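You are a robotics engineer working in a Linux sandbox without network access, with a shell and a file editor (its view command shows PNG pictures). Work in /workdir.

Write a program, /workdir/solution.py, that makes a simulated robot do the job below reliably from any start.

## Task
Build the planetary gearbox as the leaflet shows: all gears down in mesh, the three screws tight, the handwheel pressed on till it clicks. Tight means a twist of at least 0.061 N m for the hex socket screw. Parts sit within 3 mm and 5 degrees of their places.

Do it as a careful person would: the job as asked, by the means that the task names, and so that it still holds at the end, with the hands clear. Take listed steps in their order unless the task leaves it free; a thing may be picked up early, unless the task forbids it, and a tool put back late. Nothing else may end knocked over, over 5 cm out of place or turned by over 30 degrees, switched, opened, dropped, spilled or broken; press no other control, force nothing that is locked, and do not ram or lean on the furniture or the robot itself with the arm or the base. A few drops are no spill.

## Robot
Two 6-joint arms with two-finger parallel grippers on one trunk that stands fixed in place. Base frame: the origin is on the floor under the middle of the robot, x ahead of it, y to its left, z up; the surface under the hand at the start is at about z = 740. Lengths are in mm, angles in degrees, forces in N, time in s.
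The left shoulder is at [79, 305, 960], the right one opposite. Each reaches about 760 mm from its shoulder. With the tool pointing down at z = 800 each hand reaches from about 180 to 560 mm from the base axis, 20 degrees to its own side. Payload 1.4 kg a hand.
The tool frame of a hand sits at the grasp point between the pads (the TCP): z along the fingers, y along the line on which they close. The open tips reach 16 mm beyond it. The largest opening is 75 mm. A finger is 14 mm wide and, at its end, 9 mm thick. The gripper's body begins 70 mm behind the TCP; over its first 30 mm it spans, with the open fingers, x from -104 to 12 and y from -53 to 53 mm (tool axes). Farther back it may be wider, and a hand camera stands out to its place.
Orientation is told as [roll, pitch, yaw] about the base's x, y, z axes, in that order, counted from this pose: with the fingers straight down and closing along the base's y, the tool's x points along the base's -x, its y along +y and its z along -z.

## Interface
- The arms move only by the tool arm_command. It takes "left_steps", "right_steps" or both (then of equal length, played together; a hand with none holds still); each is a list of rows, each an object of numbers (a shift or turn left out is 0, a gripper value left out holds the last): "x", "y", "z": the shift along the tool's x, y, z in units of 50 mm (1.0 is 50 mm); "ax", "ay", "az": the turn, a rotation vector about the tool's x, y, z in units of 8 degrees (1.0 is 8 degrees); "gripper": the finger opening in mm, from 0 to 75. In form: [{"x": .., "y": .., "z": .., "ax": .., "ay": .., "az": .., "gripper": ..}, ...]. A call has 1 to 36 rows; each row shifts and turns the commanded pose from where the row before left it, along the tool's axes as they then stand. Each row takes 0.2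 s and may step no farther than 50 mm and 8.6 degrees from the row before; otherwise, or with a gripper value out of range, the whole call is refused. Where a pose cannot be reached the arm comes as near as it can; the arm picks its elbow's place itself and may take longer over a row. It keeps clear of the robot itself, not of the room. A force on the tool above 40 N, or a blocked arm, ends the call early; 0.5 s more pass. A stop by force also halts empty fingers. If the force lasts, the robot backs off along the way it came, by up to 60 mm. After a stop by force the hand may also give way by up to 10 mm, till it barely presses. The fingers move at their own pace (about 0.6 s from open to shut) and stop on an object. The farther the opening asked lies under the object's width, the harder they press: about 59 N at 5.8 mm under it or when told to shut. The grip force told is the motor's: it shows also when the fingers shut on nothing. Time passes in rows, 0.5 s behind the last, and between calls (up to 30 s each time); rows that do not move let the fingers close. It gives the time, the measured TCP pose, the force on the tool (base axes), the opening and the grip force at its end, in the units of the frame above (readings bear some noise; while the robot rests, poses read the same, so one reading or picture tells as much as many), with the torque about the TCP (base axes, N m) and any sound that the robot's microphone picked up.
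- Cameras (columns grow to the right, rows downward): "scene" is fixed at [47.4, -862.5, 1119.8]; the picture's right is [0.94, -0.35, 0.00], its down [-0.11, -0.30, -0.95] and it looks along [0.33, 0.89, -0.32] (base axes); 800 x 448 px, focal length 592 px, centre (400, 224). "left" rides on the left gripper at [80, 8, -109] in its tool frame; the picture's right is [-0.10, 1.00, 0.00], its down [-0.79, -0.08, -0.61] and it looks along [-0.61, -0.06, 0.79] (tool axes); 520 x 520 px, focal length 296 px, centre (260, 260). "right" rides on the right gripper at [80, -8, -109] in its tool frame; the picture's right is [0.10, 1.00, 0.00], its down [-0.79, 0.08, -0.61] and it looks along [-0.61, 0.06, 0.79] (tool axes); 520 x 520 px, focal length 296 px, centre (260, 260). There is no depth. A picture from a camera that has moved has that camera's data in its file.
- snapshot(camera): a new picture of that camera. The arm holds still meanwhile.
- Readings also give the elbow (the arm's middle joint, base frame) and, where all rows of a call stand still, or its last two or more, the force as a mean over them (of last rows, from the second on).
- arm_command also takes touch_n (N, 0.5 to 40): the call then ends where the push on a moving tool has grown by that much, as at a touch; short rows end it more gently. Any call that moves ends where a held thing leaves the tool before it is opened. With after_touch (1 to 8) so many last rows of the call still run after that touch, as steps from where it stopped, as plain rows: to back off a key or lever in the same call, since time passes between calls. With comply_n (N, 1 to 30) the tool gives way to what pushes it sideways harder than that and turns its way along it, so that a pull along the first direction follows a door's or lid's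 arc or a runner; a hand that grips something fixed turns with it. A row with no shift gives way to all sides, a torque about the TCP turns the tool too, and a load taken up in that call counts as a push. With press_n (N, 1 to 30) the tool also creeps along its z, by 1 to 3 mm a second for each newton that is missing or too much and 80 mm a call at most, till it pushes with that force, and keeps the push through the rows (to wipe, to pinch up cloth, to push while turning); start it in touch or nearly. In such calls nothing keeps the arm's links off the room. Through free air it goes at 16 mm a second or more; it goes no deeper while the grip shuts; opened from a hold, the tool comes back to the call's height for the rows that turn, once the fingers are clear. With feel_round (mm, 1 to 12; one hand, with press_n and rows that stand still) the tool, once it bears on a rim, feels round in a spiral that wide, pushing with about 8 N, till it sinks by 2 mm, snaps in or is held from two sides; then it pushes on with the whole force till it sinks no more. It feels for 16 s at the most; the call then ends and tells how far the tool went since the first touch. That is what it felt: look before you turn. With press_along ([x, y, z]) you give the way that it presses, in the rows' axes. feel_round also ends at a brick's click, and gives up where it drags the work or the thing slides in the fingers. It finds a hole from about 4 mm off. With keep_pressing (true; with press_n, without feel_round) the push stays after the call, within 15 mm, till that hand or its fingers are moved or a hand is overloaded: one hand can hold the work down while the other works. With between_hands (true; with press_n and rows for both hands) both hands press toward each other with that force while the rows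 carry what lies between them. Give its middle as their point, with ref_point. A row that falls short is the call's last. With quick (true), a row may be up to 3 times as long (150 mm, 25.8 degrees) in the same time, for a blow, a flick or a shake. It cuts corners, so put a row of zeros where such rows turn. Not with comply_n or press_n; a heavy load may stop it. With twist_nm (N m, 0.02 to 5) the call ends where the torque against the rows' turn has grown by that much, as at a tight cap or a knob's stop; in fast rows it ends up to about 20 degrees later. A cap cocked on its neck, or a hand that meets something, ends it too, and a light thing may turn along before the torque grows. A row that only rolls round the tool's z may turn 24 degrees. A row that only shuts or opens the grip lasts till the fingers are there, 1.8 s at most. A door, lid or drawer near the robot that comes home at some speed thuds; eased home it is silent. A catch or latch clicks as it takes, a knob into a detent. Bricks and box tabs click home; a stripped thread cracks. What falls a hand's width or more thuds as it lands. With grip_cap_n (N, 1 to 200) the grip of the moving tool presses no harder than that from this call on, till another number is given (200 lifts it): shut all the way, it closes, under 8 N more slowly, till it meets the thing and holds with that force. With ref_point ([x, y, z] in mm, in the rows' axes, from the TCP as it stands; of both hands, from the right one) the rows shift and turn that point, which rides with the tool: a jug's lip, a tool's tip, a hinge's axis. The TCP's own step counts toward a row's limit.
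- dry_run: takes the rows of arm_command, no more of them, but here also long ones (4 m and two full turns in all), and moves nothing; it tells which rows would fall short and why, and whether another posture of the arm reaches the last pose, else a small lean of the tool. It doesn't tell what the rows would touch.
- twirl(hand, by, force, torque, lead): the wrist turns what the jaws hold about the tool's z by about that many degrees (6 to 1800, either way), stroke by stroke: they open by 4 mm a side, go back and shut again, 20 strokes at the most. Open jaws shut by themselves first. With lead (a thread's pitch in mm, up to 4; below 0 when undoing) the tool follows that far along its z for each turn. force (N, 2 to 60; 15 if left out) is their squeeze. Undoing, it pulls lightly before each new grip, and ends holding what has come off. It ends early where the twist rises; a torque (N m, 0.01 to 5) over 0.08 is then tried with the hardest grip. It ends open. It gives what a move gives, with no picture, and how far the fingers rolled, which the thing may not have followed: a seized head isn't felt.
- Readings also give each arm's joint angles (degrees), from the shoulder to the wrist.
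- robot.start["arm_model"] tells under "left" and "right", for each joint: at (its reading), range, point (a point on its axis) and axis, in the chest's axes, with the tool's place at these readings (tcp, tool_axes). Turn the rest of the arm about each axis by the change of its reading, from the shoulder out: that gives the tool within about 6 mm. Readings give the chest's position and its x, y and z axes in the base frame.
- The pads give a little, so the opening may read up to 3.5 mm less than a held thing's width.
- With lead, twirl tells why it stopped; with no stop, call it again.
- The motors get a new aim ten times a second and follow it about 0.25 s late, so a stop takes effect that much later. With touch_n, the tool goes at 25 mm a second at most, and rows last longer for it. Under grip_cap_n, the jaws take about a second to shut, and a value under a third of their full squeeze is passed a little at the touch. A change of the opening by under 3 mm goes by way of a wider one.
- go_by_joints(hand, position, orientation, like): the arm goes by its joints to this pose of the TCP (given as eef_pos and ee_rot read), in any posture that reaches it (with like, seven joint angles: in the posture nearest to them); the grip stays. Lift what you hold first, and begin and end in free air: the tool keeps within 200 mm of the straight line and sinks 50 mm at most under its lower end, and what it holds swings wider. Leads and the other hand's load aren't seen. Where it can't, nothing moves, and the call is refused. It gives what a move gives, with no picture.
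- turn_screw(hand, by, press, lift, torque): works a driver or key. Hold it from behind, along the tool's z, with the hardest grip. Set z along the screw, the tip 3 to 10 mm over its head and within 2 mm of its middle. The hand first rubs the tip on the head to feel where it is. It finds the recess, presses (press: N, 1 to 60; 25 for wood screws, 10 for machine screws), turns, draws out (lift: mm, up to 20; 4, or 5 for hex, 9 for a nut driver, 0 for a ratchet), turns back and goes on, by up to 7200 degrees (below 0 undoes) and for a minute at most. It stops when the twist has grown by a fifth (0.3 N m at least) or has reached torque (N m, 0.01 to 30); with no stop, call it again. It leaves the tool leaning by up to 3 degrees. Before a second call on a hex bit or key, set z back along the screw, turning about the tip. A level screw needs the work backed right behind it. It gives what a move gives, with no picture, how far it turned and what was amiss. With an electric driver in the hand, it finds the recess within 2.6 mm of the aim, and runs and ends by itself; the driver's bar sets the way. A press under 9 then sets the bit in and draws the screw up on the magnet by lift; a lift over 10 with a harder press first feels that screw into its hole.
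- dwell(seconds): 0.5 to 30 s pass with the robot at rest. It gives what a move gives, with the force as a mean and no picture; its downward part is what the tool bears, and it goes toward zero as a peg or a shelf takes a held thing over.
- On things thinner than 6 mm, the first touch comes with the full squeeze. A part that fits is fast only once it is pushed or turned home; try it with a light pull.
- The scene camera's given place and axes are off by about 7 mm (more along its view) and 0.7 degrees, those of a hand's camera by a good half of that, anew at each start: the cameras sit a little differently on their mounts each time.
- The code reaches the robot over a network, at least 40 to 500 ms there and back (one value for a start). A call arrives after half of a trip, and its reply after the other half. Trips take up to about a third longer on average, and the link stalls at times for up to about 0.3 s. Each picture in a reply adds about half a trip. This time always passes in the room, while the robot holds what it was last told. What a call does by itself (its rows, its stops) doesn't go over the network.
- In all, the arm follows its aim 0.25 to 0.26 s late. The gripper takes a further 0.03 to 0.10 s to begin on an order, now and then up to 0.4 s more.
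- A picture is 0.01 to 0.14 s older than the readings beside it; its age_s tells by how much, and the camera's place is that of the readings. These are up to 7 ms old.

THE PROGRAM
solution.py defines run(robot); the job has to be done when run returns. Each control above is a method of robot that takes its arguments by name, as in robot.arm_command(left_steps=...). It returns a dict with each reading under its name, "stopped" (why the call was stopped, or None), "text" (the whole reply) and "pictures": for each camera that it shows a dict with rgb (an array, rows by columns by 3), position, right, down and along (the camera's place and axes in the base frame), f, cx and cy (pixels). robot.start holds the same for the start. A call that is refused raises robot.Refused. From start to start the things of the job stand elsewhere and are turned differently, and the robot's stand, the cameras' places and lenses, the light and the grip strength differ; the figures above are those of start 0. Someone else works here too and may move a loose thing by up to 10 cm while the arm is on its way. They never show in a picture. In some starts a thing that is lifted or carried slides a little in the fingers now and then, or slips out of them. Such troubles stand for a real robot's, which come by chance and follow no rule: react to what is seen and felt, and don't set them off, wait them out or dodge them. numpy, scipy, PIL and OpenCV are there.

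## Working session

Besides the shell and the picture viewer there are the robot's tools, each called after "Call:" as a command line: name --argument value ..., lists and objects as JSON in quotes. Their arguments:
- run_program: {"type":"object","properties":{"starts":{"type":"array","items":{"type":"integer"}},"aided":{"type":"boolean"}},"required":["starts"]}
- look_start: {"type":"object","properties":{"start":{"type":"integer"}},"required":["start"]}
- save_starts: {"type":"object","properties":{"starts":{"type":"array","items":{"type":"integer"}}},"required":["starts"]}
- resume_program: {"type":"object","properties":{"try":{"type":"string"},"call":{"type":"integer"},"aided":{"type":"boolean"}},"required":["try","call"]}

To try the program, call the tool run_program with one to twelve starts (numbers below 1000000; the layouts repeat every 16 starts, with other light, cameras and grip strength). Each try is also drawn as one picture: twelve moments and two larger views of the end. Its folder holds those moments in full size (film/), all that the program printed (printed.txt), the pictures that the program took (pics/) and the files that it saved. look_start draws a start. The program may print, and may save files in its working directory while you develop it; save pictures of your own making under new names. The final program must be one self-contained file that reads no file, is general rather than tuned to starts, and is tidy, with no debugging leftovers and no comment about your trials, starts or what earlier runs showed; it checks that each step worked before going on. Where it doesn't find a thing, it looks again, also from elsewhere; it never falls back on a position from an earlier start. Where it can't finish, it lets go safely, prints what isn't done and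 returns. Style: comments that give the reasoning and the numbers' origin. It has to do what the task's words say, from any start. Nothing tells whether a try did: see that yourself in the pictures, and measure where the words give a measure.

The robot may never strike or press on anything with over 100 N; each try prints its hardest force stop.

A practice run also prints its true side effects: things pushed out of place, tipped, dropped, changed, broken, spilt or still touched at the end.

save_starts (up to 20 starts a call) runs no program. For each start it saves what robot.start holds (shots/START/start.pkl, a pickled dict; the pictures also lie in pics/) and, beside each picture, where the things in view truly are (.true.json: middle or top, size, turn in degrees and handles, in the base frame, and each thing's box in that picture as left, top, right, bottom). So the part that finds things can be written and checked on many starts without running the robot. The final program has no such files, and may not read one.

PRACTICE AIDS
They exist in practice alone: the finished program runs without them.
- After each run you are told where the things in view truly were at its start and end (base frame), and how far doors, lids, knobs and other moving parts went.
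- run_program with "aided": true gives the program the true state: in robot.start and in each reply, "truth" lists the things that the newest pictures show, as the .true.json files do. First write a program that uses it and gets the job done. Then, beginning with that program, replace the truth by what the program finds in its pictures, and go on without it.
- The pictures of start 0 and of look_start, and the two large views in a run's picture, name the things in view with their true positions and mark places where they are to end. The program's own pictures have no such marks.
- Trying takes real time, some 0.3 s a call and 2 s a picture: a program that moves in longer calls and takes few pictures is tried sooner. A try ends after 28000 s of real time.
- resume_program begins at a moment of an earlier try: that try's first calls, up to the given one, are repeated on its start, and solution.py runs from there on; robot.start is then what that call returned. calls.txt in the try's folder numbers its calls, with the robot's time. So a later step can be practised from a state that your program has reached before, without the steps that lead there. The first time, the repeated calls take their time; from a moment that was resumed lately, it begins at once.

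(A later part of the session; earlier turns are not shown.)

```bash
cd /workdir; sed -n 345,680p src/65_work.py
```

```text
                hand.go(within_reach(hand, hand.pose.moved(UP * 70)), rest=2)
                if not self.find_base([view, hand.look()]):
                    raise Trouble("the base is not where it was")
            elif flat(self.base.p - before.p) < 12:
                self.see_gears(view)
                return seat
        raise Trouble("the base does not stay in its place")

    def insert(self, hand):
        """Lower the held part onto a seat, and tell that seat."""
        kind, seat, aside = hand.thing.kind, self.approach(hand), np.zeros(3)
        rest, entry, first = HEIGHTS[kind]
        down, clashes, entered = rest + np.clip((entry - rest) / 2, 2.5, 4), 0, 0
        push = PUSH / 2 if kind is RING else PUSH       # held by its wall, the ring tilts under more
        # A planet that comes down too near the sun lands on it, so it is better off a little too far out.
        outward, away = seat.p * [1, 1, 0] / POST_CIRCLE * (kind is PLANET), 0.4

        def tool(height):
            meshed = nearest_alike(kind, self.seats(kind)[0], seat.yaw).R @ rz(TOOTH_SEARCH[clashes] * kind.period)
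            return self.base @ Pose([*seat.p[:2], height], meshed) @ hand.hold

        def part():
            return self.base.inverse() @ hand.part

        def check():
            view = hand.look()
            score = self.see_held(view)
            self.see_base(view, 3)
            self.see_gears(view)
            return score
        # A trial run stops just short of the work: it shows how the joints trail there.
        hand.descend(tool(first + 4))
        check()
        note(" @ trial", where(self, hand, seat), hand.trail)
        hand.heard = ""
        for along, across in SEARCH[:5] if kind is RING else SEARCH:
            # Held parts seem about 0.5 mm nearer to the camera than they are.
            along = (along / 2 if kind is PLANET else along) - 0.5
            dither = rz(hand.pose.yaw + 180) @ [along, across, 0] + self.base.R @ outward * away
            hand.descend(tool(entry).moved(aside + dither), beyond=5, height=30 + first - entry)
            note(" @ in", where(self, hand, seat), hand.force, "aside", rz(-hand.pose.yaw - 180) @ aside, along, across, away)
            aside = made_up(aside, self.base.R @ (part().p - seat.p) - dither)
            for _ in range(2):
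                height = part().p[2]
                hand.press(max(height - rest, 0) if height < entry - 3 else 1, push)
                note(" @ on", where(self, hand, seat), hand.force)
                if not rest + 1.5 < part().p[2] < min(entry - 3, height - 1):
                    break
            if entry == first and 0.5 < part().p[2] - first < 8:        # nothing stands that high
                hand.felt_at(hand.part.p[2] + first - 0.5 - part().p[2])
                note(" @ lower", where(self, hand, seat))
            if part().p[2] > rest + 2 and (kind in (PLANET, RING) or part().p[2] < entry - 2):
                # Teeth that stand on teeth, and a part that sticks in its fit, come free when it is rocked.
                swing = 120 / max(kind.radius, 20)
                hand.swivel(hand.part.p, swing * np.array([0.5, 1, 0.5, 0, -0.5, -1, -0.5, 0]), push)
                hand.press(max(part().p[2] - rest, 0) if part().p[2] < entry - 2 else 1, push)
                note(" @ rocked", where(self, hand, seat), hand.force)
            if kind is HANDWHEEL and part().p[2] < entry - 3 and not hand.heard:
                hand.press(2, 2.5 * push)
            # A planet that gets onto its bearing again and again, but not down, is held up by the fingers.
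            entered += kind is PLANET and part().p[2] < entry - 2.2
            if hand.heard if kind is HANDWHEEL else part().p[2] < down or entered > 2:
                return Pose(seat.p, rz(part().yaw) if kind is not KEEPER else seat.R)
            level, height = self.base.p[2], part().p[2]
            if check() < 0.8 and kind is RING:
                raise Trouble("the ring gear has tilted in the fingers")
            self.base = self.base.moved(UP * (level - self.base.p[2]))      # the arm bends while it pushes
            note(" @ down", where(self, hand, seat), hand.force)
            clashes += kind in (PLANET, RING) and height > 20.5
            if height > entry + 1.2:
                away = away + 1.0 if away < 3 else 0.0
            elif height > entry - 2.2:
                away = max(away - 0.7, -0.6)
        raise Trouble(f"the {kind.name} did not go down")

    def insert_screw(self, hand, push=PUSH):
        """Lower the held screw into a hole of the keeper, and tell that seat.

        The hole leaves the shank 0.25 mm all round, so it is sought in the picture itself. Pictures tell heights
        poorly: the tip first feels the keeper beside the hole, and is in when it gets lower than that.
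        """
        seat, aside = self.approach(hand), np.zeros(3)
        top, axes, viewwise = self.base.p[2] + KEEPER_TOP, (self.base @ seat).R, rz(hand.pose.yaw + 180)

        def lower(place, beyond=6.5):
            """Tells how far from this place the tip has come to rest."""
            hand.descend(Pose(place, axes) @ hand.hold, beyond, height=30)
            note(" @ in" if beyond else " @ trial", viewwise.T @ (hand.part.p - place), hand.force)
            return hand.part.p - place

        def mouth():
            return Pose([*self.base.at(seat.p + UP * 6)[:2], top])

        def see_hole():
            """From just above the keeper, where the screw stands 11 mm beyond the hole in the picture."""
            sight = hand.part.p - (hand.pose @ hand.mount).p
            lower(mouth().p + viewwise @ [11, 0, 0] + 9 * sight / sight[2], 0)
            view = hand.look()
            self.see_held(view)
            self.see_base(view, 3)
            place, score = view.find_pattern(view.tinted(bright), mouth(), HOLE_PATTERN, 2.7, 0.15)
            clear = view.shows(place + circle(3.3, 0, 12), view.free_of(hand.load(view.tool))).all()
            snap(view, "hole", SCREW, Pose(place))
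            note(" hole", viewwise.T @ (place - mouth().p), score, clear)
            return place if score > 0.45 and clear else mouth().p
        hole = see_hole()
        for _ in range(3):
            # Toward the hub, a push cannot tip the keeper off its posts.
            miss = lower(hole + polar(6, heading(self.base.p - hole)))
            hand.felt_at(top)
            if miss[2] > -3:            # lower down, it may have met nothing
                break
        for count, dither in enumerate(SCREW_SEARCH @ viewwise.T):
            if count % 3 == 2:
                hole = see_hole()
            aside = made_up(aside, miss + aside)
            miss = lower(hole + dither + aside)
            if miss[2] > 1:
                hand.felt_at(top)
            if push:
                hand.press(max(6 + miss[2], 0) if miss[2] < -2.5 else 1, push)
            note(" @ on", viewwise.T @ (hand.part.p - hole), hand.part.p[2] - top + 34.5, hand.force, truly(self, hand))
            if hand.part.p[2] < top - 3:
                return seat
        raise Trouble("the screw did not go down")

    def insert_lying(self, hand):
        """A screw that was taken lying goes in with the hand leaning the other way.

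        It would swivel between the pads under a push, so it is only lowered.
        """
        screw = hand.thing
        screw.kind, hand.hold, hand.first_hold = SCREW, STOOD_UP.inverse() @ hand.hold, None
        try:
            return self.insert_screw(hand, push=0)
        except Trouble:
            screw.kind, hand.hold, hand.first_hold = LYING, STOOD_UP @ hand.hold, None
            raise

    def add(self, kind):
        things = [thing for thing in self.loose if thing.kind is kind or (thing.kind, kind) == (LYING, SCREW)]
        if not things:
            raise Trouble(f"a {kind.name} was not found")
        if kind is PLANET and not self.placed(PLANET):
            self.order_posts()
        # A lying screw needs the most room, so it gets the first choice of a hole.
        thing = min(things, key=lambda thing: (self.failures_at(thing), thing.kind is not LYING, flat(thing.pose.p - self.base.p)))
        hand = self.fetch(thing)
        thing.pose = {SCREW: self.insert_screw, LYING: self.insert_lying}.get(thing.kind, self.insert)(hand)
        self.loose.remove(thing)
        self.built.append(thing)
        self.let_go(hand)
        for _ in range(3):
            view = hand.look()
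            self.see_base(view)
            self.see_gears(view)
            seen = self.sighted(view, thing, 6)
            if seen.score > 0.45 and flat(seen.p - thing.pose.p) < 4.5:
                return
            hand.rise(25)
        self.built.remove(thing)
        raise Trouble(f"the {kind.name} does not show on its seat")

    # ------------------------------------------------------------ the screws

    def strokes(self, screw):
        """The hand, lean and yaws (clockwise) of the longest stroke round a screw."""
        room, place = self.room(screw), self.base.at([*screw.pose.p[:2], KEEPER_TOP - 8])
        options = []
        for hand, lean in product(self.hands, (0, 7, -7, 14, -14)):
            yaws = hand.outward(place) + np.arange(105, -106, -7.0)
            tools = [Pose(place) @ holding(SCREW, yaw, lean) for yaw in yaws]
            free = [min(hand.spare(tool, PUSH), hand.spare(tool.moved(UP * 35))) > 4
                    and room.clearance(tool, (8, SCREW_OPENING), self.base.p[2] + KEEPER_TOP + 1) > 2 for tool in tools]
            for good, run in groupby(zip(yaws, free), lambda pair: pair[1]):
                run = [yaw for yaw, _ in run]
                if good and len(run) > 3:           # a leaning finger grips less of the head
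                    worth = np.log(len(run) - 1) - (lean / 11) ** 2 - flat(place - shoulder(hand.side)) / 2000
                    options.append((worth, hand, lean, run))
        if not options:
            raise Trouble("no hand can turn a screw")
        return max(options, key=lambda option: option[0])[1:]

    def come_to_head(self, hand, screw, hold, z, beyond=0.0):
        """Bring the fingertips to height z over a screw; tells how far off they are, by a new picture."""
        def goal():
            return Pose([*self.base.at(screw.pose.p + UP * 10)[:2], z - GRIPS[SCREW].tips]) @ hold
        hand.descend(goal(), beyond, height=26)
        view = hand.look()
        snap(view, "head", SCREW, self.base @ Pose([*screw.pose.p[:2], KEEPER_TOP - 10]))
        if not self.see_base(view, 5) and not self.find_base([view]):
            raise Trouble("the base is not where it was")
        note("  regrip" if not beyond else "  felt", rz(-hand.pose.yaw - 180) @ (hand.pose.p - goal().p), z + hand.pose.p[2] - goal().p[2] - self.base.p[2] - KEEPER_TOP, self.base.yaw, hand.force, "t", hand.reply["time_s"])
        return hand.pose.p - goal().p

    def feel_head(self, hand, screw, hold, z):
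        """The height of a screw's top, felt with shut fingers near height z; pictures tell it less well."""
        hand.rise(z + TIP + 12 - hand.pose.p[2])
        hand.set_grip(0)
        for _ in range(4):
            off = self.come_to_head(hand, screw, hold, z, beyond=6)
            z += off[2] if flat(off) < 2.5 else 0
            if flat(off) < 2.5 and off[2] > -2.5:
                hand.rise(12)
                hand.set_grip(SCREW_OPENING)
                return z
        raise Trouble("a screw's head was not felt")

    def take_head(self, hand, screw, hold, z, lowest):
        """Shut the fingers on a screw's head, with their tips at about height z."""
        for _ in range(8):
            off = self.come_to_head(hand, screw, hold, z)
            if flat(off) < 1.8 and lowest - z < off[2] < 0.7:
                hand.set_grip(SCREW_SQUEEZE)
                if hand.opening > 5:
                    return
                hand.set_grip(SCREW_OPENING)
        raise Trouble("the fingers did not get hold of a screw's head")

    def tighten(self, screw):
        """Drive a screw in with the fingers, stroke by stroke, until its head is down and it resists three times.

        The robot's own twirl lets these soft arms wander off the head, so each stroke starts from a
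        fresh, checked grip. The pads slip at about twice the twist asked for, which spares the thread.
        """
        hand, lean, yaws = self.strokes(screw)
        hold, resisted = holding(SCREW, yaws[0], lean), 0
        note("== tighten", hand.name, lean, len(yaws) * 7, "t", hand.reply["time_s"])
        self.travel(hand, Pose(self.base.at([*screw.pose.p[:2], KEEPER_TOP + 25])) @ hold, 0)
        gap = max(HEAD_GAP - screw.turned * PITCH / 360, 0)
        top = self.feel_head(hand, screw, hold, self.base.p[2] + KEEPER_TOP + HEAD_HEIGHT + gap)
        if top < self.base.p[2] + KEEPER_TOP + 2.2:
            self.built.remove(screw)
            raise Trouble("a screw is not in its hole")
        home = top - gap
        for _ in range(30 + int(2500 / (yaws[0] - yaws[-1]))):
            # The tips must stay off the keeper, or the screw would pull them onto it and seem tight.
            self.take_head(hand, screw, hold, top - HEAD_GRIP - min(top - home, 1) / 2, home - HEAD_GRIP - 1)
            free = (top - home) * 360 / PITCH - 60          # degrees that it should still turn easily
            fast = free > 60 and not resisted
            angles = np.arange(0, min(yaws[0] - yaws[-1], free if fast else 105) + 1, 7 if fast else 3)[1:]
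            centre, before = self.base.at(screw.pose.p), hand.pose.yaw
            hand.swivel(centre, [0], PUSH)
            stopped = hand.swivel(centre, -angles, PUSH, twist_nm=TIGHT * (2 if fast else 1))["stopped"]
            angle = (before - hand.pose.yaw + 20) % 360 - 20
            note("   stroke", screw.turned, angle, angles[-1], "STOP" if stopped else "", hand.twist, hand.opening, hand.reply[hand.name + "_finger_force"])
            screw.turned += angle
            top = max(top - angle * PITCH / 360, home)
            resisted = resisted + 1 if stopped and hand.opening > 5 else 0
            hand.ease()
            hand.set_grip(SCREW_OPENING)
            if resisted > 2:
                top, resisted = self.feel_head(hand, screw, hold, top), 0
                note("  head", top - home)
                if top < home + 1 and screw.turned > HEAD_GAP * 360 / PITCH:
                    screw.tight = True
                    hand.rise(30)
                    return
                top = max(top, home)
        raise Trouble("a screw did not get tight")

    # ------------------------------------------------------------ the whole

    def empty_hands(self):
        """Set down what is held, and lift both hands off the work."""
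        for hand in self.hands:
            if hand.thing is not None and hand.holds():
                hand.rise(45)
                self.put_down(hand)
            elif hand.pose.p[2] < 830:
                hand.set_grip(min(hand.opening + 8, 75))
                hand.rise(45)
            hand.thing = hand.hold = None

    def persist(self, step):
        """Do a step; when it fails, start it over from a new look at the bench."""
        for failures in range(6):
            try:
                if failures:
                    self.empty_hands()
                    self.look_again(closer=failures > 1)
                return step()
            except Trouble as trouble:
                print(f"A step failed: {trouble}.")
                note("!! trouble", trouble)
        raise Trouble("one step failed six times")

    def advance(self):
        """The next step in the leaflet's order: bearings, sun, planets, ring, keeper, screws, handwheel."""
        kind = next(kind for kind in PARTS if len(self.placed(kind)) < kind.count)
        slack = [screw for screw in self.placed(SCREW) if not screw.tight]
        # All three screws go in before one is turned: they keep the keeper on its posts.
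        if slack and kind is HANDWHEEL:
            self.tighten(slack[0])
        else:
            self.add(kind)

    def build(self):
        self.survey()
        self.persist(self.take_stock)
        for _ in range(24):             # 16 steps, and some that may have to be done again
            if self.undone():
                self.persist(self.advance)

    def withdraw(self):
        """Leave the bench with empty hands; a part for which no free place is found is set down where it hangs."""
        for _ in range(3):
            try:
                self.empty_hands()
                for hand in self.hands:
                    self.park(hand)
                return
            except Trouble as trouble:
                print(f"Clearing the hands failed: {trouble}.")
            for hand in self.hands:
                with suppress(Trouble):
                    if hand.thing is not None and hand.holds():
                        hand.press(hand.part.p[2] - TABLE, 0)
                        self.let_go(hand)

    def undone(self):
        missing = [(kind.count - len(self.placed(kind)), kind.name) for kind in PARTS]
        slack = sum(not screw.tight for screw in self.placed(SCREW))
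        return [f"{count} x {name} to put in" for count, name in missing if count] + [f"{slack} x screw to tighten"] * (slack > 0)


def run(robot):
    cv2.setNumThreads(1)            # the pictures are small; more threads only cost processor time
    job = Job(robot)
    try:
        job.build()
    except Trouble as trouble:
        print(f"Giving up: {trouble}.")
    job.withdraw()
    print("Not done: " + ", ".join(job.undone()) if job.undone() else "The gearbox is built.")
```

```bash
cd /workdir; cat src/20_view.py
```

```text
# ---------------------------------------------------------------- pictures

def camera_mount(side):
    """The hand camera in the tool frame as the description gives it (axes: right, down, along)."""
    axes = np.array([[0.0975 * side, 0.9952, 0.0], [-0.787, 0.077 * side, -0.612], [-0.6092, 0.0597 * side, 0.7908]])
    return Pose([80.0, -8.0 * side, -109.0], Rotation.from_matrix(axes.T).as_matrix())


# A finger's outline as its camera sees it: x, distance from the pad's face, z (measured in pictures).
FINGER_OUTLINE = np.array([[-20.61, 0.15, -1.23], [-4.64, 0.0, 15.72], [5.51, 0.09, 16.0],
                           [6.07, 2.66, 16.86], [6.18, 7.56, -10.99], [6.49, 10.21, -18.13]])
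FINGER_ROOT = np.array([[7.0, 25.0, -53.0], [7.0, 0.0, -66.0], [-100.0, 0.0, -66.0], [-62.0, 0.0, -38.0]])
BODY_EDGE = np.array([[9.0, -66.0, -54.0], [9.0, 66.0, -54.0], [25.0, 50.0, -125.0], [25.0, -50.0, -125.0]])


def blur(image, sigma):
    return cv2.GaussianBlur(image, (0, 0), sigma)


def ramp(value, low, high):
    """0 at low, 1 at high, straight in between."""
    return np.clip((value - low) / (high - low), 0, 1)


def sample(image, pixels):
    return map_coordinates(image, [pixels[..., 1], pixels[..., 0]], order=1, mode="constant", cval=np.nan)


def edge_search(image, pixels, normals, reach):
    """The steepest rise in brightness along each normal: where it is, and how steep."""
    steps = np.arange(-reach - 1, reach + 1.01, 0.5)
    profile = sample(image, pixels[:, None] + normals[:, None] * steps[:, None])
    rise = profile[:, 2:] - profile[:, :-2]
    outside = np.isnan(rise).any(1)
    rise, steps = np.nan_to_num(rise), steps[1:-1]
    best = np.clip(np.argmax(rise, 1), 1, len(steps) - 2)
    a, b, c = (rise[np.arange(len(best)), best + k] for k in (-1, 0, 1))
    offset = steps[best] + 0.5 * np.clip(0.5 * (a - c) / np.minimum(a - 2 * b + c, -1e-6), -1, 1)
    return pixels + normals * offset[:, None], np.where(outside, 0, b)


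def peak(scores):
    """Column, row (with fractions) and height of the highest score."""
    row, column = np.unravel_index(np.argmax(scores[1:-1, 1:-1]), scores[1:-1, 1:-1].shape)
    row, column = row + 1, column + 1

    def vertex(a, b, c):
        return float(np.clip(0.5 * (a - c) / min(a - 2 * b + c, -1e-9), -1, 1))
    return (column + vertex(*scores[row, column - 1:column + 2]),
            row + vertex(*scores[row - 1:row + 2, column]), float(scores[row, column]))


class View:
    """A hand camera's picture. Its pose comes from the joint readings and the hand's calibration."""

    def __init__(self, hand, picture):
        self.hand = hand
        self.raw = picture["rgb"]
        self.focal = picture["f"]
        self.centre = np.array([picture["cx"], picture["cy"]]) - 0.5        # pixel centres count from 0
        axes = Rotation.from_matrix(np.array([picture[key] for key in ("right", "down", "along")]).T)
        told = Pose(picture["position"], axes.as_matrix())
        q = inverse(told @ camera_mount(hand.side).inverse(), hand.side)       # it has more digits than the readings
        self.q = hand.q if q is None else q - [hand.play, 0, 0, 0, 0, 0]
        self.opening = hand.opening
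        self.sighted = {}
        self.update()

    @property
    def rgb(self):
        return self.raw * self.hand.gains

    @lru_cache(maxsize=24)
    def tinted(self, tint):
        return tint(self.rgb).astype(np.float32)

    def update(self):
        """Take over the hand's present calibration."""
        self.tool = self.hand.true_pose(self.q)
        self.camera = self.tool @ self.hand.mount
        self.free = np.ones(self.raw.shape[:2], np.uint8)
        self.blank(self.free, self.tool.at(BODY_EDGE))
        for sign in (1, -1):
            finger = (np.vstack([FINGER_OUTLINE, FINGER_ROOT]) + [0, self.opening / 2, 0]) * [1, sign, 1]
            self.blank(self.free, self.tool.at(finger[:6]))
            self.blank(self.free, self.tool.at(finger[[0, 4, 5, 6, 7, 8, 9]]))
        self.free = cv2.erode(self.free, np.ones((5, 5), np.uint8))

    def project(self, points, camera=None):
        camera = camera or self.camera
        local = (np.asarray(points, float) - camera.p) @ camera.R
        return local[..., :2] / np.maximum(local[..., 2:], 1.0) * self.focal + self.centre

    def locate(self, pixels, z):
        """Where the rays through these pixels meet the level plane at height z."""
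        offsets = (np.asarray(pixels, float) - self.centre) / self.focal
        rays = np.concatenate([offsets, np.ones_like(offsets[..., :1])], -1) @ self.camera.R.T
        return self.camera.p + rays * ((z - self.camera.p[2]) / np.minimum(rays[..., 2:], -1e-3))

    def scale(self, point):
        """Pixels per mm at a point."""
        return self.focal / max((point - self.camera.p) @ self.camera.R[:, 2], 1.0)

    def grazes(self, point):
        """Whether the camera looks at a place so flatly (under 22 degrees) that it cannot tell how far away it is."""
        return self.camera.p[2] - point[2] < 0.4 * flat(point - self.camera.p)

    def blank(self, mask, points):
        """Clear the mask behind the convex hull of the points."""
        pixels = np.clip(self.project(points), -4000, 4000)
        cv2.fillConvexPoly(mask, cv2.convexHull(np.rint(pixels).astype(np.int32)), 0)

    def free_of(self, solids):
        """The part of the picture that neither the gripper nor one of these convex solids hides."""
        mask = self.free.copy()
        for points in solids:
            self.blank(mask, points)
        return mask

    def shows(self, points, mask=None):
        mask = self.free if mask is None else mask
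        return np.nan_to_num(sample(mask.astype(np.float32), self.project(np.atleast_2d(points)))) > 0.99

    def from_above(self, image, pose, half, step):
        """The picture as it falls on the x-y plane of a pose; columns go along x, rows along y."""
        ticks = np.arange(-round(half / step), round(half / step) + 1) * step
        x, y = np.meshgrid(ticks, ticks)
        pixels = self.project(pose.at(np.dstack([x, y, 0 * x]))).astype(np.float32)
        return cv2.remap(image, pixels[..., 0], pixels[..., 1], cv2.INTER_LINEAR)

    def find_pattern(self, image, pose, pattern, reach, step):
        """Best place, within reach of a pose and in its plane, for a pattern sampled at this step."""
        patch = self.from_above(image, pose, len(pattern) // 2 * step + reach, step)
        scores = cv2.matchTemplate(patch, pattern, cv2.TM_CCOEFF_NORMED)
        column, row, score = peak(np.nan_to_num(scores))
        middle = (len(scores) - 1) / 2
        return pose.at([(column - middle) * step, (row - middle) * step, 0]), score


def ring_pattern(levels, half, step, soft=0.5):
    """Concentric rings: levels is a list of (outer radius, brightness), from the inside out."""
    ticks = np.arange(-round(half / step), round(half / step) + 1) * step
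    radius = np.hypot(*np.meshgrid(ticks, ticks))
    pattern = np.full(radius.shape, float(levels[0][1]))
    for (edge, inner), (_, outer) in zip(levels, levels[1:]):
        pattern += (outer - inner) * ramp(radius, edge - soft / 2, edge + soft / 2)
    return pattern.astype(np.float32)


# ---------------------------------------------------------------- the base
# Measured in pictures: a disc of 132 x 10 mm with a bevelled edge, three hollow posts 30 mm from
# its middle that end 28 mm above the bench. The base's own frame lies on the bench, x through a post.
DISC_RADIUS, DISC_TOP, POST_CIRCLE, POST_TOP = 66.0, 10.0, 30.0, 28.0
POST_ANGLES = (0.0, 120.0, 240.0)
DISC_RIMS = np.vstack([circle(65.9, 0, 120), circle(65.9, 9.2, 120), circle(65.1, DISC_TOP, 120)])
POST_PATTERN = ring_pattern([(2.1, 0.3), (3.4, 1), (99, 0)], 4.35, 0.15)


def outline(view, pose, points):
    """The points on the outline of a convex part, their pixels, and the outward normals there."""
    pixels = view.project(pose.at(points))
    order = cv2.convexHull(pixels.astype(np.float32), returnPoints=False)[:, 0]
    pixels = pixels[order]
    along = np.roll(pixels, -1, 0) - pixels
    along /= np.maximum(np.linalg.norm(along, axis=1, keepdims=True), 1e-9)
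    along += np.roll(along, 1, 0)
    normals = along[:, ::-1] * [1, -1] / np.maximum(np.linalg.norm(along, axis=1, keepdims=True), 1e-9)
    return points[order], pixels, normals * np.sign(np.sum(normals * (pixels - pixels.mean(0))))


def post_tops(view, base, mask):
    """The bright rings on top of the posts that show: (point on the base, pixel) each."""
    grey = view.rgb[..., :2].mean(2)
    found = []
    for angle in POST_ANGLES:
        top = polar(POST_CIRCLE, angle, POST_TOP - 0.6)         # the light catches their bevels
        if view.shows(base.at(top + circle(4.0, 0, 8)), mask).all():
            place, score = view.find_pattern(grey, base @ Pose(top), POST_PATTERN, 2.1, 0.15)
            if score > 0.45:
                found.append((top, view.project(place)))
    return found


def base_yaw(view, base, mask):
    """The turn of the base at which bright rings lie where its posts should begin and end."""
    step, angles, along = 0.5, np.arange(0, 360.0, 0.5), 0
    for z, levels in ((POST_TOP, [(2.1, 0.3), (3.4, 1), (99, 0)]), (DISC_TOP, [(4, 0.5), (6, 1), (99, 0)])):
        patch = view.from_above(view.rgb[..., :2].mean(2), base @ Pose([0, 0, z]), 43, step)
        scores = cv2.matchTemplate(patch, ring_pattern(levels, levels[1][0] + 1.5, step), cv2.TM_CCOEFF_NORMED)
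        rings = polar(POST_CIRCLE, angles, z)
        scores = sample(cv2.dilate(scores, np.ones((5, 5))), rings[:, :2] / step + (len(scores) - 1) / 2)
        along = along + scores * view.shows(base.at(rings), mask)
    return angles[np.argmax(blur(np.tile(along.reshape(3, -1).sum(0), 3)[None], 3)[0, 240:480])]


def fit_base(view, base, hidden=(), doubt=4.0, tilt_doubt=0.3, posts=True, find_yaw=False):
    """The base's pose in this view, from its grey rim against the wood and from its posts.

    doubt is how far off (mm) the given pose may be. None when the picture does not bear it out.
    """
    mask = cv2.erode(view.free_of(hidden), np.ones((5, 5), np.uint8))
    reds = blur(view.rgb[..., 0] - 0.8 * view.rgb[..., 2], 0.6)         # wood stays redder even in shadow
    warmth = blur(view.rgb[..., 0] - view.rgb[..., 2], 1.2)
    reaches = [2, 2]
    while reaches[0] < doubt * view.scale(base.p):
        reaches.insert(0, reaches[0] * 1.6)
    guess, tops = base, []
    for count, reach in enumerate(reaches):
        points, pixels, normals = outline(view, base, DISC_RIMS)
        edges, rise = edge_search(warmth if reach > 4 else reds, pixels, normals, reach)
        # Only an edge with the base's grey inside and wood outside is its rim.
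        cool, warm = (np.nan_to_num(sample(warmth, edges + k * normals)) for k in (-3, 3))
        good = view.shows(base.at(points), mask) & (rise > 0) & (warm > cool + 0.23 * np.abs(warm) + 3)
        if good.sum() < 20:
            return None
        good &= rise > 0.3 * np.median(rise[good])
        if posts and count == len(reaches) - 1:
            if find_yaw:
                return fit_base(view, base @ Pose([0, 0, 0], rz(base_yaw(view, base, mask))), hidden, 2, tilt_doubt)
            tops = post_tops(view, base, mask)

        def misfit(x):
            pose = base.moved(x[:3], x[3:])
            rim = np.sum((view.project(pose.at(points[good])) - edges[good]) * normals[good], 1)
            marks = [2 * (view.project(pose.at(top)) - pixel) for top, pixel in tops]
            expected = [*pose.R[:2, 2] * 57.3 / tilt_doubt, (pose.p[2] - guess.p[2]) / doubt,
                        x[5] / (5 if tops else 0.01)]
            return np.concatenate([rim, *marks, np.array(expected) * reach / 4])

        def loss(squares):
            """Stray edges count little; what is expected of the pose always counts in full."""
            grown = 1 + np.where(np.arange(len(squares)) < len(squares) - 4, squares, 0)
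            return np.array([np.where(grown > 1, np.log(grown), squares), 1 / grown, (grown > 1) * -1 / grown ** 2])
        fit = least_squares(misfit, np.zeros(6), loss=loss, f_scale=reach / 5)
        base = base.moved(fit.x[:3], fit.x[3:])
    close = np.abs(fit.fun[:good.sum()]) < 0.6
    if close.sum() < 20 or np.average(close, weights=rise[good]) < 0.55:        # edges in shadow are faint and stray
        return None
    base.rim_points, base.posts_seen = int(close.sum()), len(tops)
    return base


def spot_base(view, near=None, reach=260, laden=False):
    """Middle of the grey disc in a view, and how well it stands out from the wood."""
    r, b = view.rgb[..., 0] + 8, view.rgb[..., 2] + 8
    inside = view.tinted(wood) == 0 if laden else (b > 0.82 * r) & (r < 1.1 * np.percentile(r, 75))
    signs = np.where(inside, 1.0, -1.0).astype(np.float32) * view.free
    if near is None:
        near = view.locate(view.centre - [0, 90], TABLE)
    plane, step = Pose([near[0], near[1], TABLE + DISC_TOP]), 3.0
    pattern = ring_pattern([(60, 1), (71, 0), (86, -1.5), (999, 0)], 87, step)
    scores = cv2.matchTemplate(view.from_above(signs, plane, 87 + reach, step), pattern, cv2.TM_CCORR)
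    column, row, score = peak(scores / np.abs(pattern).sum())
    middle = (len(scores) - 1) / 2
    return plane.at([(column - middle) * step, (row - middle) * step, -DISC_TOP]), score


# ------------------------------------------------------------- calibration

def finger_points(opening):
    """Points along both fingers' outlines in the tool frame, and the outline's direction at each."""
    points, directions = [], []
    for sign in (1, -1):
        corners = (FINGER_OUTLINE + [0, opening / 2, 0]) * [1, sign, 1]
        for start, end, count in zip(corners, corners[1:], (10, 6, 2, 10, 6)):
            shares = np.linspace(0.2, 0.8, count) if count > 2 else np.array([0.4, 0.6])
            points.append(start + shares[:, None] * (end - start))
            directions.append(np.tile(sign * (end - start), (count, 1)))
    return np.vstack(points), np.vstack(directions)


def finger_edges(views):
    """Where the open fingers' outlines lie in these views of one hand: points, pixels and normals.

    The fingers keep their place in the picture while the bench goes by, so the median picture shows
    them dark on an even ground.
    """
    view = views[0]
    image = blur(np.median([v.rgb[..., 0] for v in views], 0).astype(np.float32), 0.7)
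    points, directions = finger_points(np.mean([v.opening for v in views]))
    mount = camera_mount(view.hand.side)
    along = view.project(points + 0.01 * directions, mount) - view.project(points, mount)
    normals = along[:, ::-1] * [1, -1] / np.linalg.norm(along, axis=1, keepdims=True)
    coarse = blur(np.log(image + 10), 2)
    ticks = np.arange(-14, 14.1, 2)                 # the mounts differ by up to about 10 mm
    shifts = np.stack(np.meshgrid(ticks, ticks, ticks), -1).reshape(-1, 3)
    pixels = view.project(points - shifts[:, None], mount)
    contrast = np.mean(sample(coarse, pixels + 2.5 * normals) - sample(coarse, pixels - 2.5 * normals), 1)
    shift = shifts[np.nanargmax(contrast)]
    for reach in (5, 3, 2):
        edges, rise = edge_search(image, view.project(points - shift, mount), normals, reach)
        good = rise > 0.3 * np.median(rise)
        shift = least_squares(lambda x: np.sum((view.project(points - x, mount) - edges) * normals, 1)[good],
                              shift, loss="soft_l1", f_scale=0.3).x
    return points[good], edges[good], normals[good]


def calibrate(hands, base, marks=()):
    """Fit each arm's joint offsets and camera mount, and the base's place, to all that was seen.

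    marks holds, for each part that several views show, a list of (view, point on the part).
    The expected spreads: joint readings 1.5 degrees, mounts 4 mm and 0.3 degrees (from the
    description); play in the joints leaves 1 mm and 0.2 degrees in each sighting.
    """
    spread = np.tile([1.5] * 6 + [4.0] * 3 + [0.3] * 3, len(hands))
    shown = [(k, view, point) for k, mark in enumerate(marks) for view, point in mark]
    member = np.array([k for k, _, _ in shown], int)
    rays = np.array([view.camera.inverse().at(point) for _, view, point in shown]).reshape(-1, 3)
    heights = np.array([point[2] for _, _, point in shown])
    angles = np.array([view.q for _, view, _ in shown]).reshape(-1, 6)
    sides = np.array([view.hand.side for _, view, _ in shown])
    doubts = 1.0 + (np.linalg.norm(rays, axis=1) / 300) ** 3

    def cameras(hand, q):
        tools = forward(q + hand.offsets, hand.side)
        return tools.p + tools.R @ hand.mount.p, tools.R @ hand.mount.R

    def unpack(x):
        for k, hand in enumerate(hands):
            own = x[3 + 12 * k:15 + 12 * k]
            hand.offsets, hand.mount = own[:6], camera_mount(hand.side).moved(own[6:9], own[9:])
        return base.moved([x[0], x[1], 0], [0, 0, x[2]])

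    def misfit(x):
        moved = unpack(x)
        errors, places = [x[:3] / 100, x[3:] / spread], np.zeros((len(shown), 2))
        for hand in hands:
            view, (points, edges, normals) = hand.fingers
            errors.append(np.sum((view.project(points, hand.mount) - edges) * normals, 1) / 0.5)
            if hand.sightings:
                eyes, axes = cameras(hand, np.array([q for q, _ in hand.sightings]))
                offsets = np.array([seen.p for _, seen in hand.sightings])
                R = moved.R.T @ axes @ np.array([seen.R for _, seen in hand.sightings])
                turned = np.column_stack([R[:, :2, 2] * 57.3, wrap(heading(R[:, :, 0].T), 120)])
                weights = np.minimum(1.0, 200 / np.linalg.norm(offsets, axis=1, keepdims=True))
                errors += [(eyes + np.einsum("nij,nj->ni", axes, offsets) - moved.p) * weights, turned / 0.2 * weights]
            own = sides == hand.side
            eyes, axes = cameras(hand, angles[own])
            along = np.einsum("nij,nj->ni", axes, rays[own])
            places[own] = (eyes + along * ((heights[own] - eyes[:, 2]) / along[:, 2])[:, None])[:, :2]
        for column in places.T:
            means = np.bincount(member, column / doubts ** 2) / np.bincount(member, 1 / doubts ** 2)
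            errors.append((column - means[member]) / doubts)
        return np.concatenate([error.ravel() for error in errors])
    fit = least_squares(misfit, np.zeros(3 + len(spread)), loss="soft_l1", f_scale=1.5, ftol=1e-5)
    return unpack(fit.x)
```

```bash
cd /workdir; cat dev/sn.py dev/t72.py dev/dbg.py dev/r7.py; for s in 187 184 182; do echo "=== $s"; grep -nE "^(==|!!)|heard|SLID|  head" runs/035_start$s/log.txt | cut -c1-150 | tail -24; done
```

```text
from off import *
K={k.name:k for k in (*PARTS,LYING)}
def snaps(run):
    out=[];f=open(f'/workdir/runs/{run}/snaps.pkl','rb')
    while 1:
        try: out.append(pickle.load(f))
        except EOFError: return out
def sview(d):
    H={n:Hand(FR(R0),n) for n in('left','right')};return mkview(H,d)
def crop(d,w=130,S=300,draw=True,at=None):
    v=sview(d);pose=Pose(*d['pose']) if d['pose'] else None;k=K.get(d['kind'])
    c=v.project(at if at is not None else pose.at([0,0,k.height/2]) if pose else v.tool.at([0,0,30]))
    M=np.array([[-S/w,0,S/2+c[0]*S/w],[0,-S/w,S/2+c[1]*S/w]]);im=cv2.warpAffine(u8(v.rgb),M,(S,S),flags=cv2.INTER_CUBIC)
    if pose and draw:
        for b,t,O,_,_ in k.layers:
            for o in O:
                p=v.project(pose.at(np.column_stack([o,0*o[:,0]+t])))@M[:,:2].T+M[:,2]
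                for x,y in p[::max(1,len(p)//20) if len(p)<60 else 1]: cv2.circle(im,(int(round(x)),int(round(y))),0,(0,255,0),2 if len(p)<60 else 1)
    return im
if __name__=='__main__':
    D=snaps(sys.argv[1]);w=int(sys.argv[2]);S=int(sys.argv[3]);ims=[]
    idx=[i for a in sys.argv[5:] for i in (range(int(a.split('-')[0]),int(a.split('-')[-1])+1))]
    for i in idx:
        if i>=len(D): continue
        im=crop(D[i],w,S);cv2.putText(im,f"{i} {D[i]['tag']}",(3,14),0,.5,(0,255,255),1);ims.append(im)
    show(ims,int(sys.argv[4]))
from sn import *
ims=[];cols,w,S=map(int,sys.argv[1].split(','))
for a in sys.argv[2:]:
    run,idx=a.split(':');D=snaps(glob.glob('/workdir/runs/*_start'+run)[-1].split('/')[-1] if '_' not in run else run)
    for i in map(int,idx.split(',')):
        d=D[i];im=crop(d,w,S);cv2.putText(im,f"{run} {i} {d['tag']}",(3,14),0,.5,(0,255,255),1)
        im=(255*(im/255.)**0.8).astype(np.uint8);ims.append(im)
show(ims,cols)

# ---- development only
import pickle, time
np.set_printoptions(suppress=True, linewidth=200, precision=2)
_log = open("log.txt", "a")
def note(*a):
    def f(x):
        return f"{x:.2f}" if isinstance(x, (float, np.floating)) else " ".join(map(f, x)) if isinstance(x, (tuple, list)) else "[" + " ".join(f"{v:.1f}" for v in x.ravel()) + "]" if isinstance(x, np.ndarray) else str(x)
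    print(*map(f, a), file=_log, flush=True)
def keep(name, obj):
    pickle.dump(obj, open(name + ".pkl", "wb"))
def freeze(job):
    """Picklable state of a job."""
    return dict(base=(job.base.p, job.base.R), hands=[dict(name=h.name, offsets=h.offsets, mount=(h.mount.p, h.mount.R),
        fingers=h.fingers and h.fingers[1], sightings=[(q, s.p, s.R) for q, s in h.sightings]) for h in job.hands])
def frozen_view(v):
    return dict(hand=v.hand.name, jpg=cv2.imencode('.jpg',np.clip(np.rint(v.rgb),0,255).astype(np.uint8)[...,::-1],[cv2.IMWRITE_JPEG_QUALITY,97,cv2.IMWRITE_JPEG_SAMPLING_FACTOR,cv2.IMWRITE_JPEG_SAMPLING_FACTOR_444])[1], q=v.q, opening=v.opening, focal=v.focal, centre=v.centre)

_snaps = []
def snap(view, tag, kind=None, pose=None):
    d = frozen_view(view); d.update(offsets=view.hand.offsets, mount=(view.hand.mount.p, view.hand.mount.R), tag=tag,
        kind=kind and kind.name, pose=pose and (pose.p, pose.R))
    _snaps.append(0)
    note("   #", len(_snaps) - 1, tag)
    with open("snaps.pkl" if __name__ != "sol" else "/dev/null", "ab") as f:
        pickle.dump(d, f)
def thaw_job(robot, path):
    S = pickle.load(open(path, "rb"))
    job = Job(robot)
    for h, d in zip(job.hands, S["state"]["hands"]):
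        h.offsets, h.mount = d["offsets"], Pose(*d["mount"])
    job.base, job.board = Pose(*S["state"]["base"]), Pose(*S["board"])
    job.bench = Bench.__new__(Bench); job.bench.__dict__.update(S["bench"])
    K = {k.name: k for k in PARTS}
    job.loose = [Thing(K[n], Pose(p, R)) for n, p, R in S["loose"]]
    job.built = [Thing(K[n], Pose(p, R)) for n, p, R in S.get("built", [])]
    return job
def freeze_job(job, name):
    keep(name, dict(state=freeze(job), loose=[(t.kind.name, t.pose.p, t.pose.R) for t in job.loose], built=[(t.kind.name, t.pose.p, t.pose.R) for t in job.built],
        board=(job.board.p, job.board.R), bench=job.bench.__dict__))

def torques(h):
    q = h.q; P = forward(q, h.side); Q = forward(q + 0.01 * np.eye(6), h.side)
    J = np.column_stack([(Q.p - P.p) / 1000 / np.radians(0.01), [turn_vector(R @ P.R.T) / 0.01 for R in Q.R]])
    return J @ np.concatenate([h.force, h.reply[h.name + "_moment"]])
class Counted:
    def __init__(s, robot, n): s.r, s.n = robot, n
    def __getattr__(s, k):
        f = getattr(s.r, k)
        if k in ("start", "Refused"): return f
        def g(**a):
            s.n += 1
            return f(**a)
        return g

def where(job, hand, seat):
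    p = job.base.inverse() @ hand.part
    return np.array([*(rz(job.base.yaw - hand.pose.yaw - 180) @ (p.p - seat.p))[:2], p.p[2], wrap(p.yaw - seat.yaw), *p.R[:2, 2] * 57.3])
_truth = [None]
def _look(self):
    reply = self.robot.snapshot(camera=self.name); _truth[0] = reply.get("truth")
    return View(self, reply["pictures"][self.name])
Hand.look = _look
def truly(job, hand):
    T = _truth[0]
    if not T: return ""
    T = T["things"] if isinstance(T, dict) else T
    B = [t for t in T if t["name"] == "gearbox base"]; S = [t for t in T if "screw" in t["name"]]
    if not B or not S: return "T-"
    s = min(S, key=lambda t: np.linalg.norm(np.array(t["centre"]) - hand.pose.p)); c = np.array(s["centre"])
    posts = [np.array(B[0]["centre"]) + polar(POST_CIRCLE, B[0]["yaw"] + a) for a in POST_ANGLES]
    d = c - min(posts, key=lambda p: flat(p - c))
    return f"TRUE {np.round((rz(-hand.pose.yaw - 180) @ d)[:2], 1)} tip {c[2] - 747.5:.1f} foot {s['foot_top_z'][0] - 740} tilt {s['tilt']}"
_run = run
def run(robot):
    import traceback, resource
    try:
        _run(robot)
    except Exception:
        note(traceback.format_exc()); print("CRASH", traceback.format_exc()[-300:])
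    note("maxrss MB", resource.getrusage(resource.RUSAGE_SELF).ru_maxrss / 1024, "cpu", time.process_time())
=== 187
232:== planet [381.4 303.7 740.0] direct left 7 0.00 0.10 0.91 0.00 t 448.20
268:== planet [490.3 349.5 740.0] direct left 0 0.00 0.19 0.19 0.00 t 488.60
280:  SLID 6.18
290:  SLID 5.12
312:== ring gear [398.6 164.4 740.0] direct left 7 0.00 1.15 1.15 0.08 t 529.00
350:== keeper [577.8 68.8 740.0] relay left 28 0.36 0.64 inf 1.61 t 592.50
363:== keeper [414.9 315.4 740.0] direct left 0 0.00 0.64 0.64 0.00 t 644.40
386:== screw [499.5 100.2 740.0] direct left 0 0.23 0.04 0.27 0.08 t 704.40
418:== screw [337.5 -226.8 740.0] direct right 0 0.00 0.06 0.06 0.00 t 759.50
448:== screw [581.8 -223.2 740.0] direct right -14 9.54 0.18 11.90 9.85 t 811.60
490:== tighten left 0 154 t 765.10
586:  head 0.16
587:== tighten right 0 154 t 898.50
597:!! trouble the base is not where it was
612:== tighten right 0 154 t 1234.80
626:!! trouble the base is not where it was
638:== tighten right 0 154 t 1354.20
652:!! trouble the base is not where it was
664:== tighten right 0 154 t 1472.80
678:!! trouble the base is not where it was
689:== tighten right 0 154 t 1590.80
699:!! trouble the base is not where it was
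710:== tighten right 0 154 t 1704.20
720:!! trouble the base is not where it was
=== 184
291:== planet [339.9 -46.6 740.0] direct right -7 0.00 0.80 0.80 0.00 t 584.70
304:  SLID 4.13
314:  SLID 2.78
336:== ring gear [256.4 19.1 740.0] direct right 7 0.51 3.07 4.04 0.08 t 631.40
375:== keeper [436.6 -29.7 740.0] direct right 0 0.37 0.97 1.34 0.12 t 698.00
398:== screw [310.0 -82.6 740.0] direct right 0 0.00 0.00 0.00 0.00 t 761.50
428:== screw [449.2 -169.9 740.0] direct right 0 0.00 0.23 0.23 0.00 t 805.90
458:== screw [465.6 -218.0 740.0] direct right -7 0.17 0.53 0.70 0.12 t 849.50
490:== tighten right 0 196 t 902.00
580:  head 0.11
581:== tighten right -7 49 t 1177.60
820:  head 0.19
821:== tighten right -7 35 t 1734.70
840:!! trouble the base is not where it was
858:== tighten right -7 28 t 1806.70
881:!! trouble the base is not where it was
901:== tighten right -7 28 t 1940.50
934:!! trouble the base is not where it was
950:== tighten right -7 28 t 2095.40
973:!! trouble the base is not where it was
991:== tighten right -7 28 t 2229.10
1029:!! trouble the base is not where it was
1047:== tighten right -7 28 t 2395.50
1070:!! trouble the base is not where it was
=== 182
429:== screw [536.4 -239.8 740.0] direct right 0 0.26 0.46 0.72 0.26 t 919.30
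461:  SLID 2.36
472:== tighten right 0 133 t 1006.30
579:  head -0.11
580:== tighten right 0 161 t 1370.20
589:!! trouble the base is not where it was
607:== tighten right 0 161 t 1439.70
632:!! trouble the base is not where it was
650:== tighten right 0 161 t 1619.70
718:!! trouble the base is not where it was
736:== tighten right 0 161 t 1947.40
750:!! trouble the base is not where it was
768:== tighten right 0 161 t 2107.20
792:  head -0.01
793:== tighten right 7 84 t 2253.00
802:!! trouble a screw is not in its hole
821:== lying screw [342.5 -386.8 740.0] relay right 21 11.51 0.98 inf 12.22 t 2359.90
825:!! trouble the lying screw is not where it was
844:== lying screw [332.4 -393.0 740.0] relay right 21 12.24 0.97 inf 12.95 t 2479.70
848:!! trouble the lying screw is not where it was
867:== lying screw [328.4 -393.5 740.0] relay right 28 10.43 0.97 inf 11.69 t 2600.20
870:!! trouble the lying screw is not where it was
888:!! trouble a screw was not found
906:!! trouble a screw was not found
```

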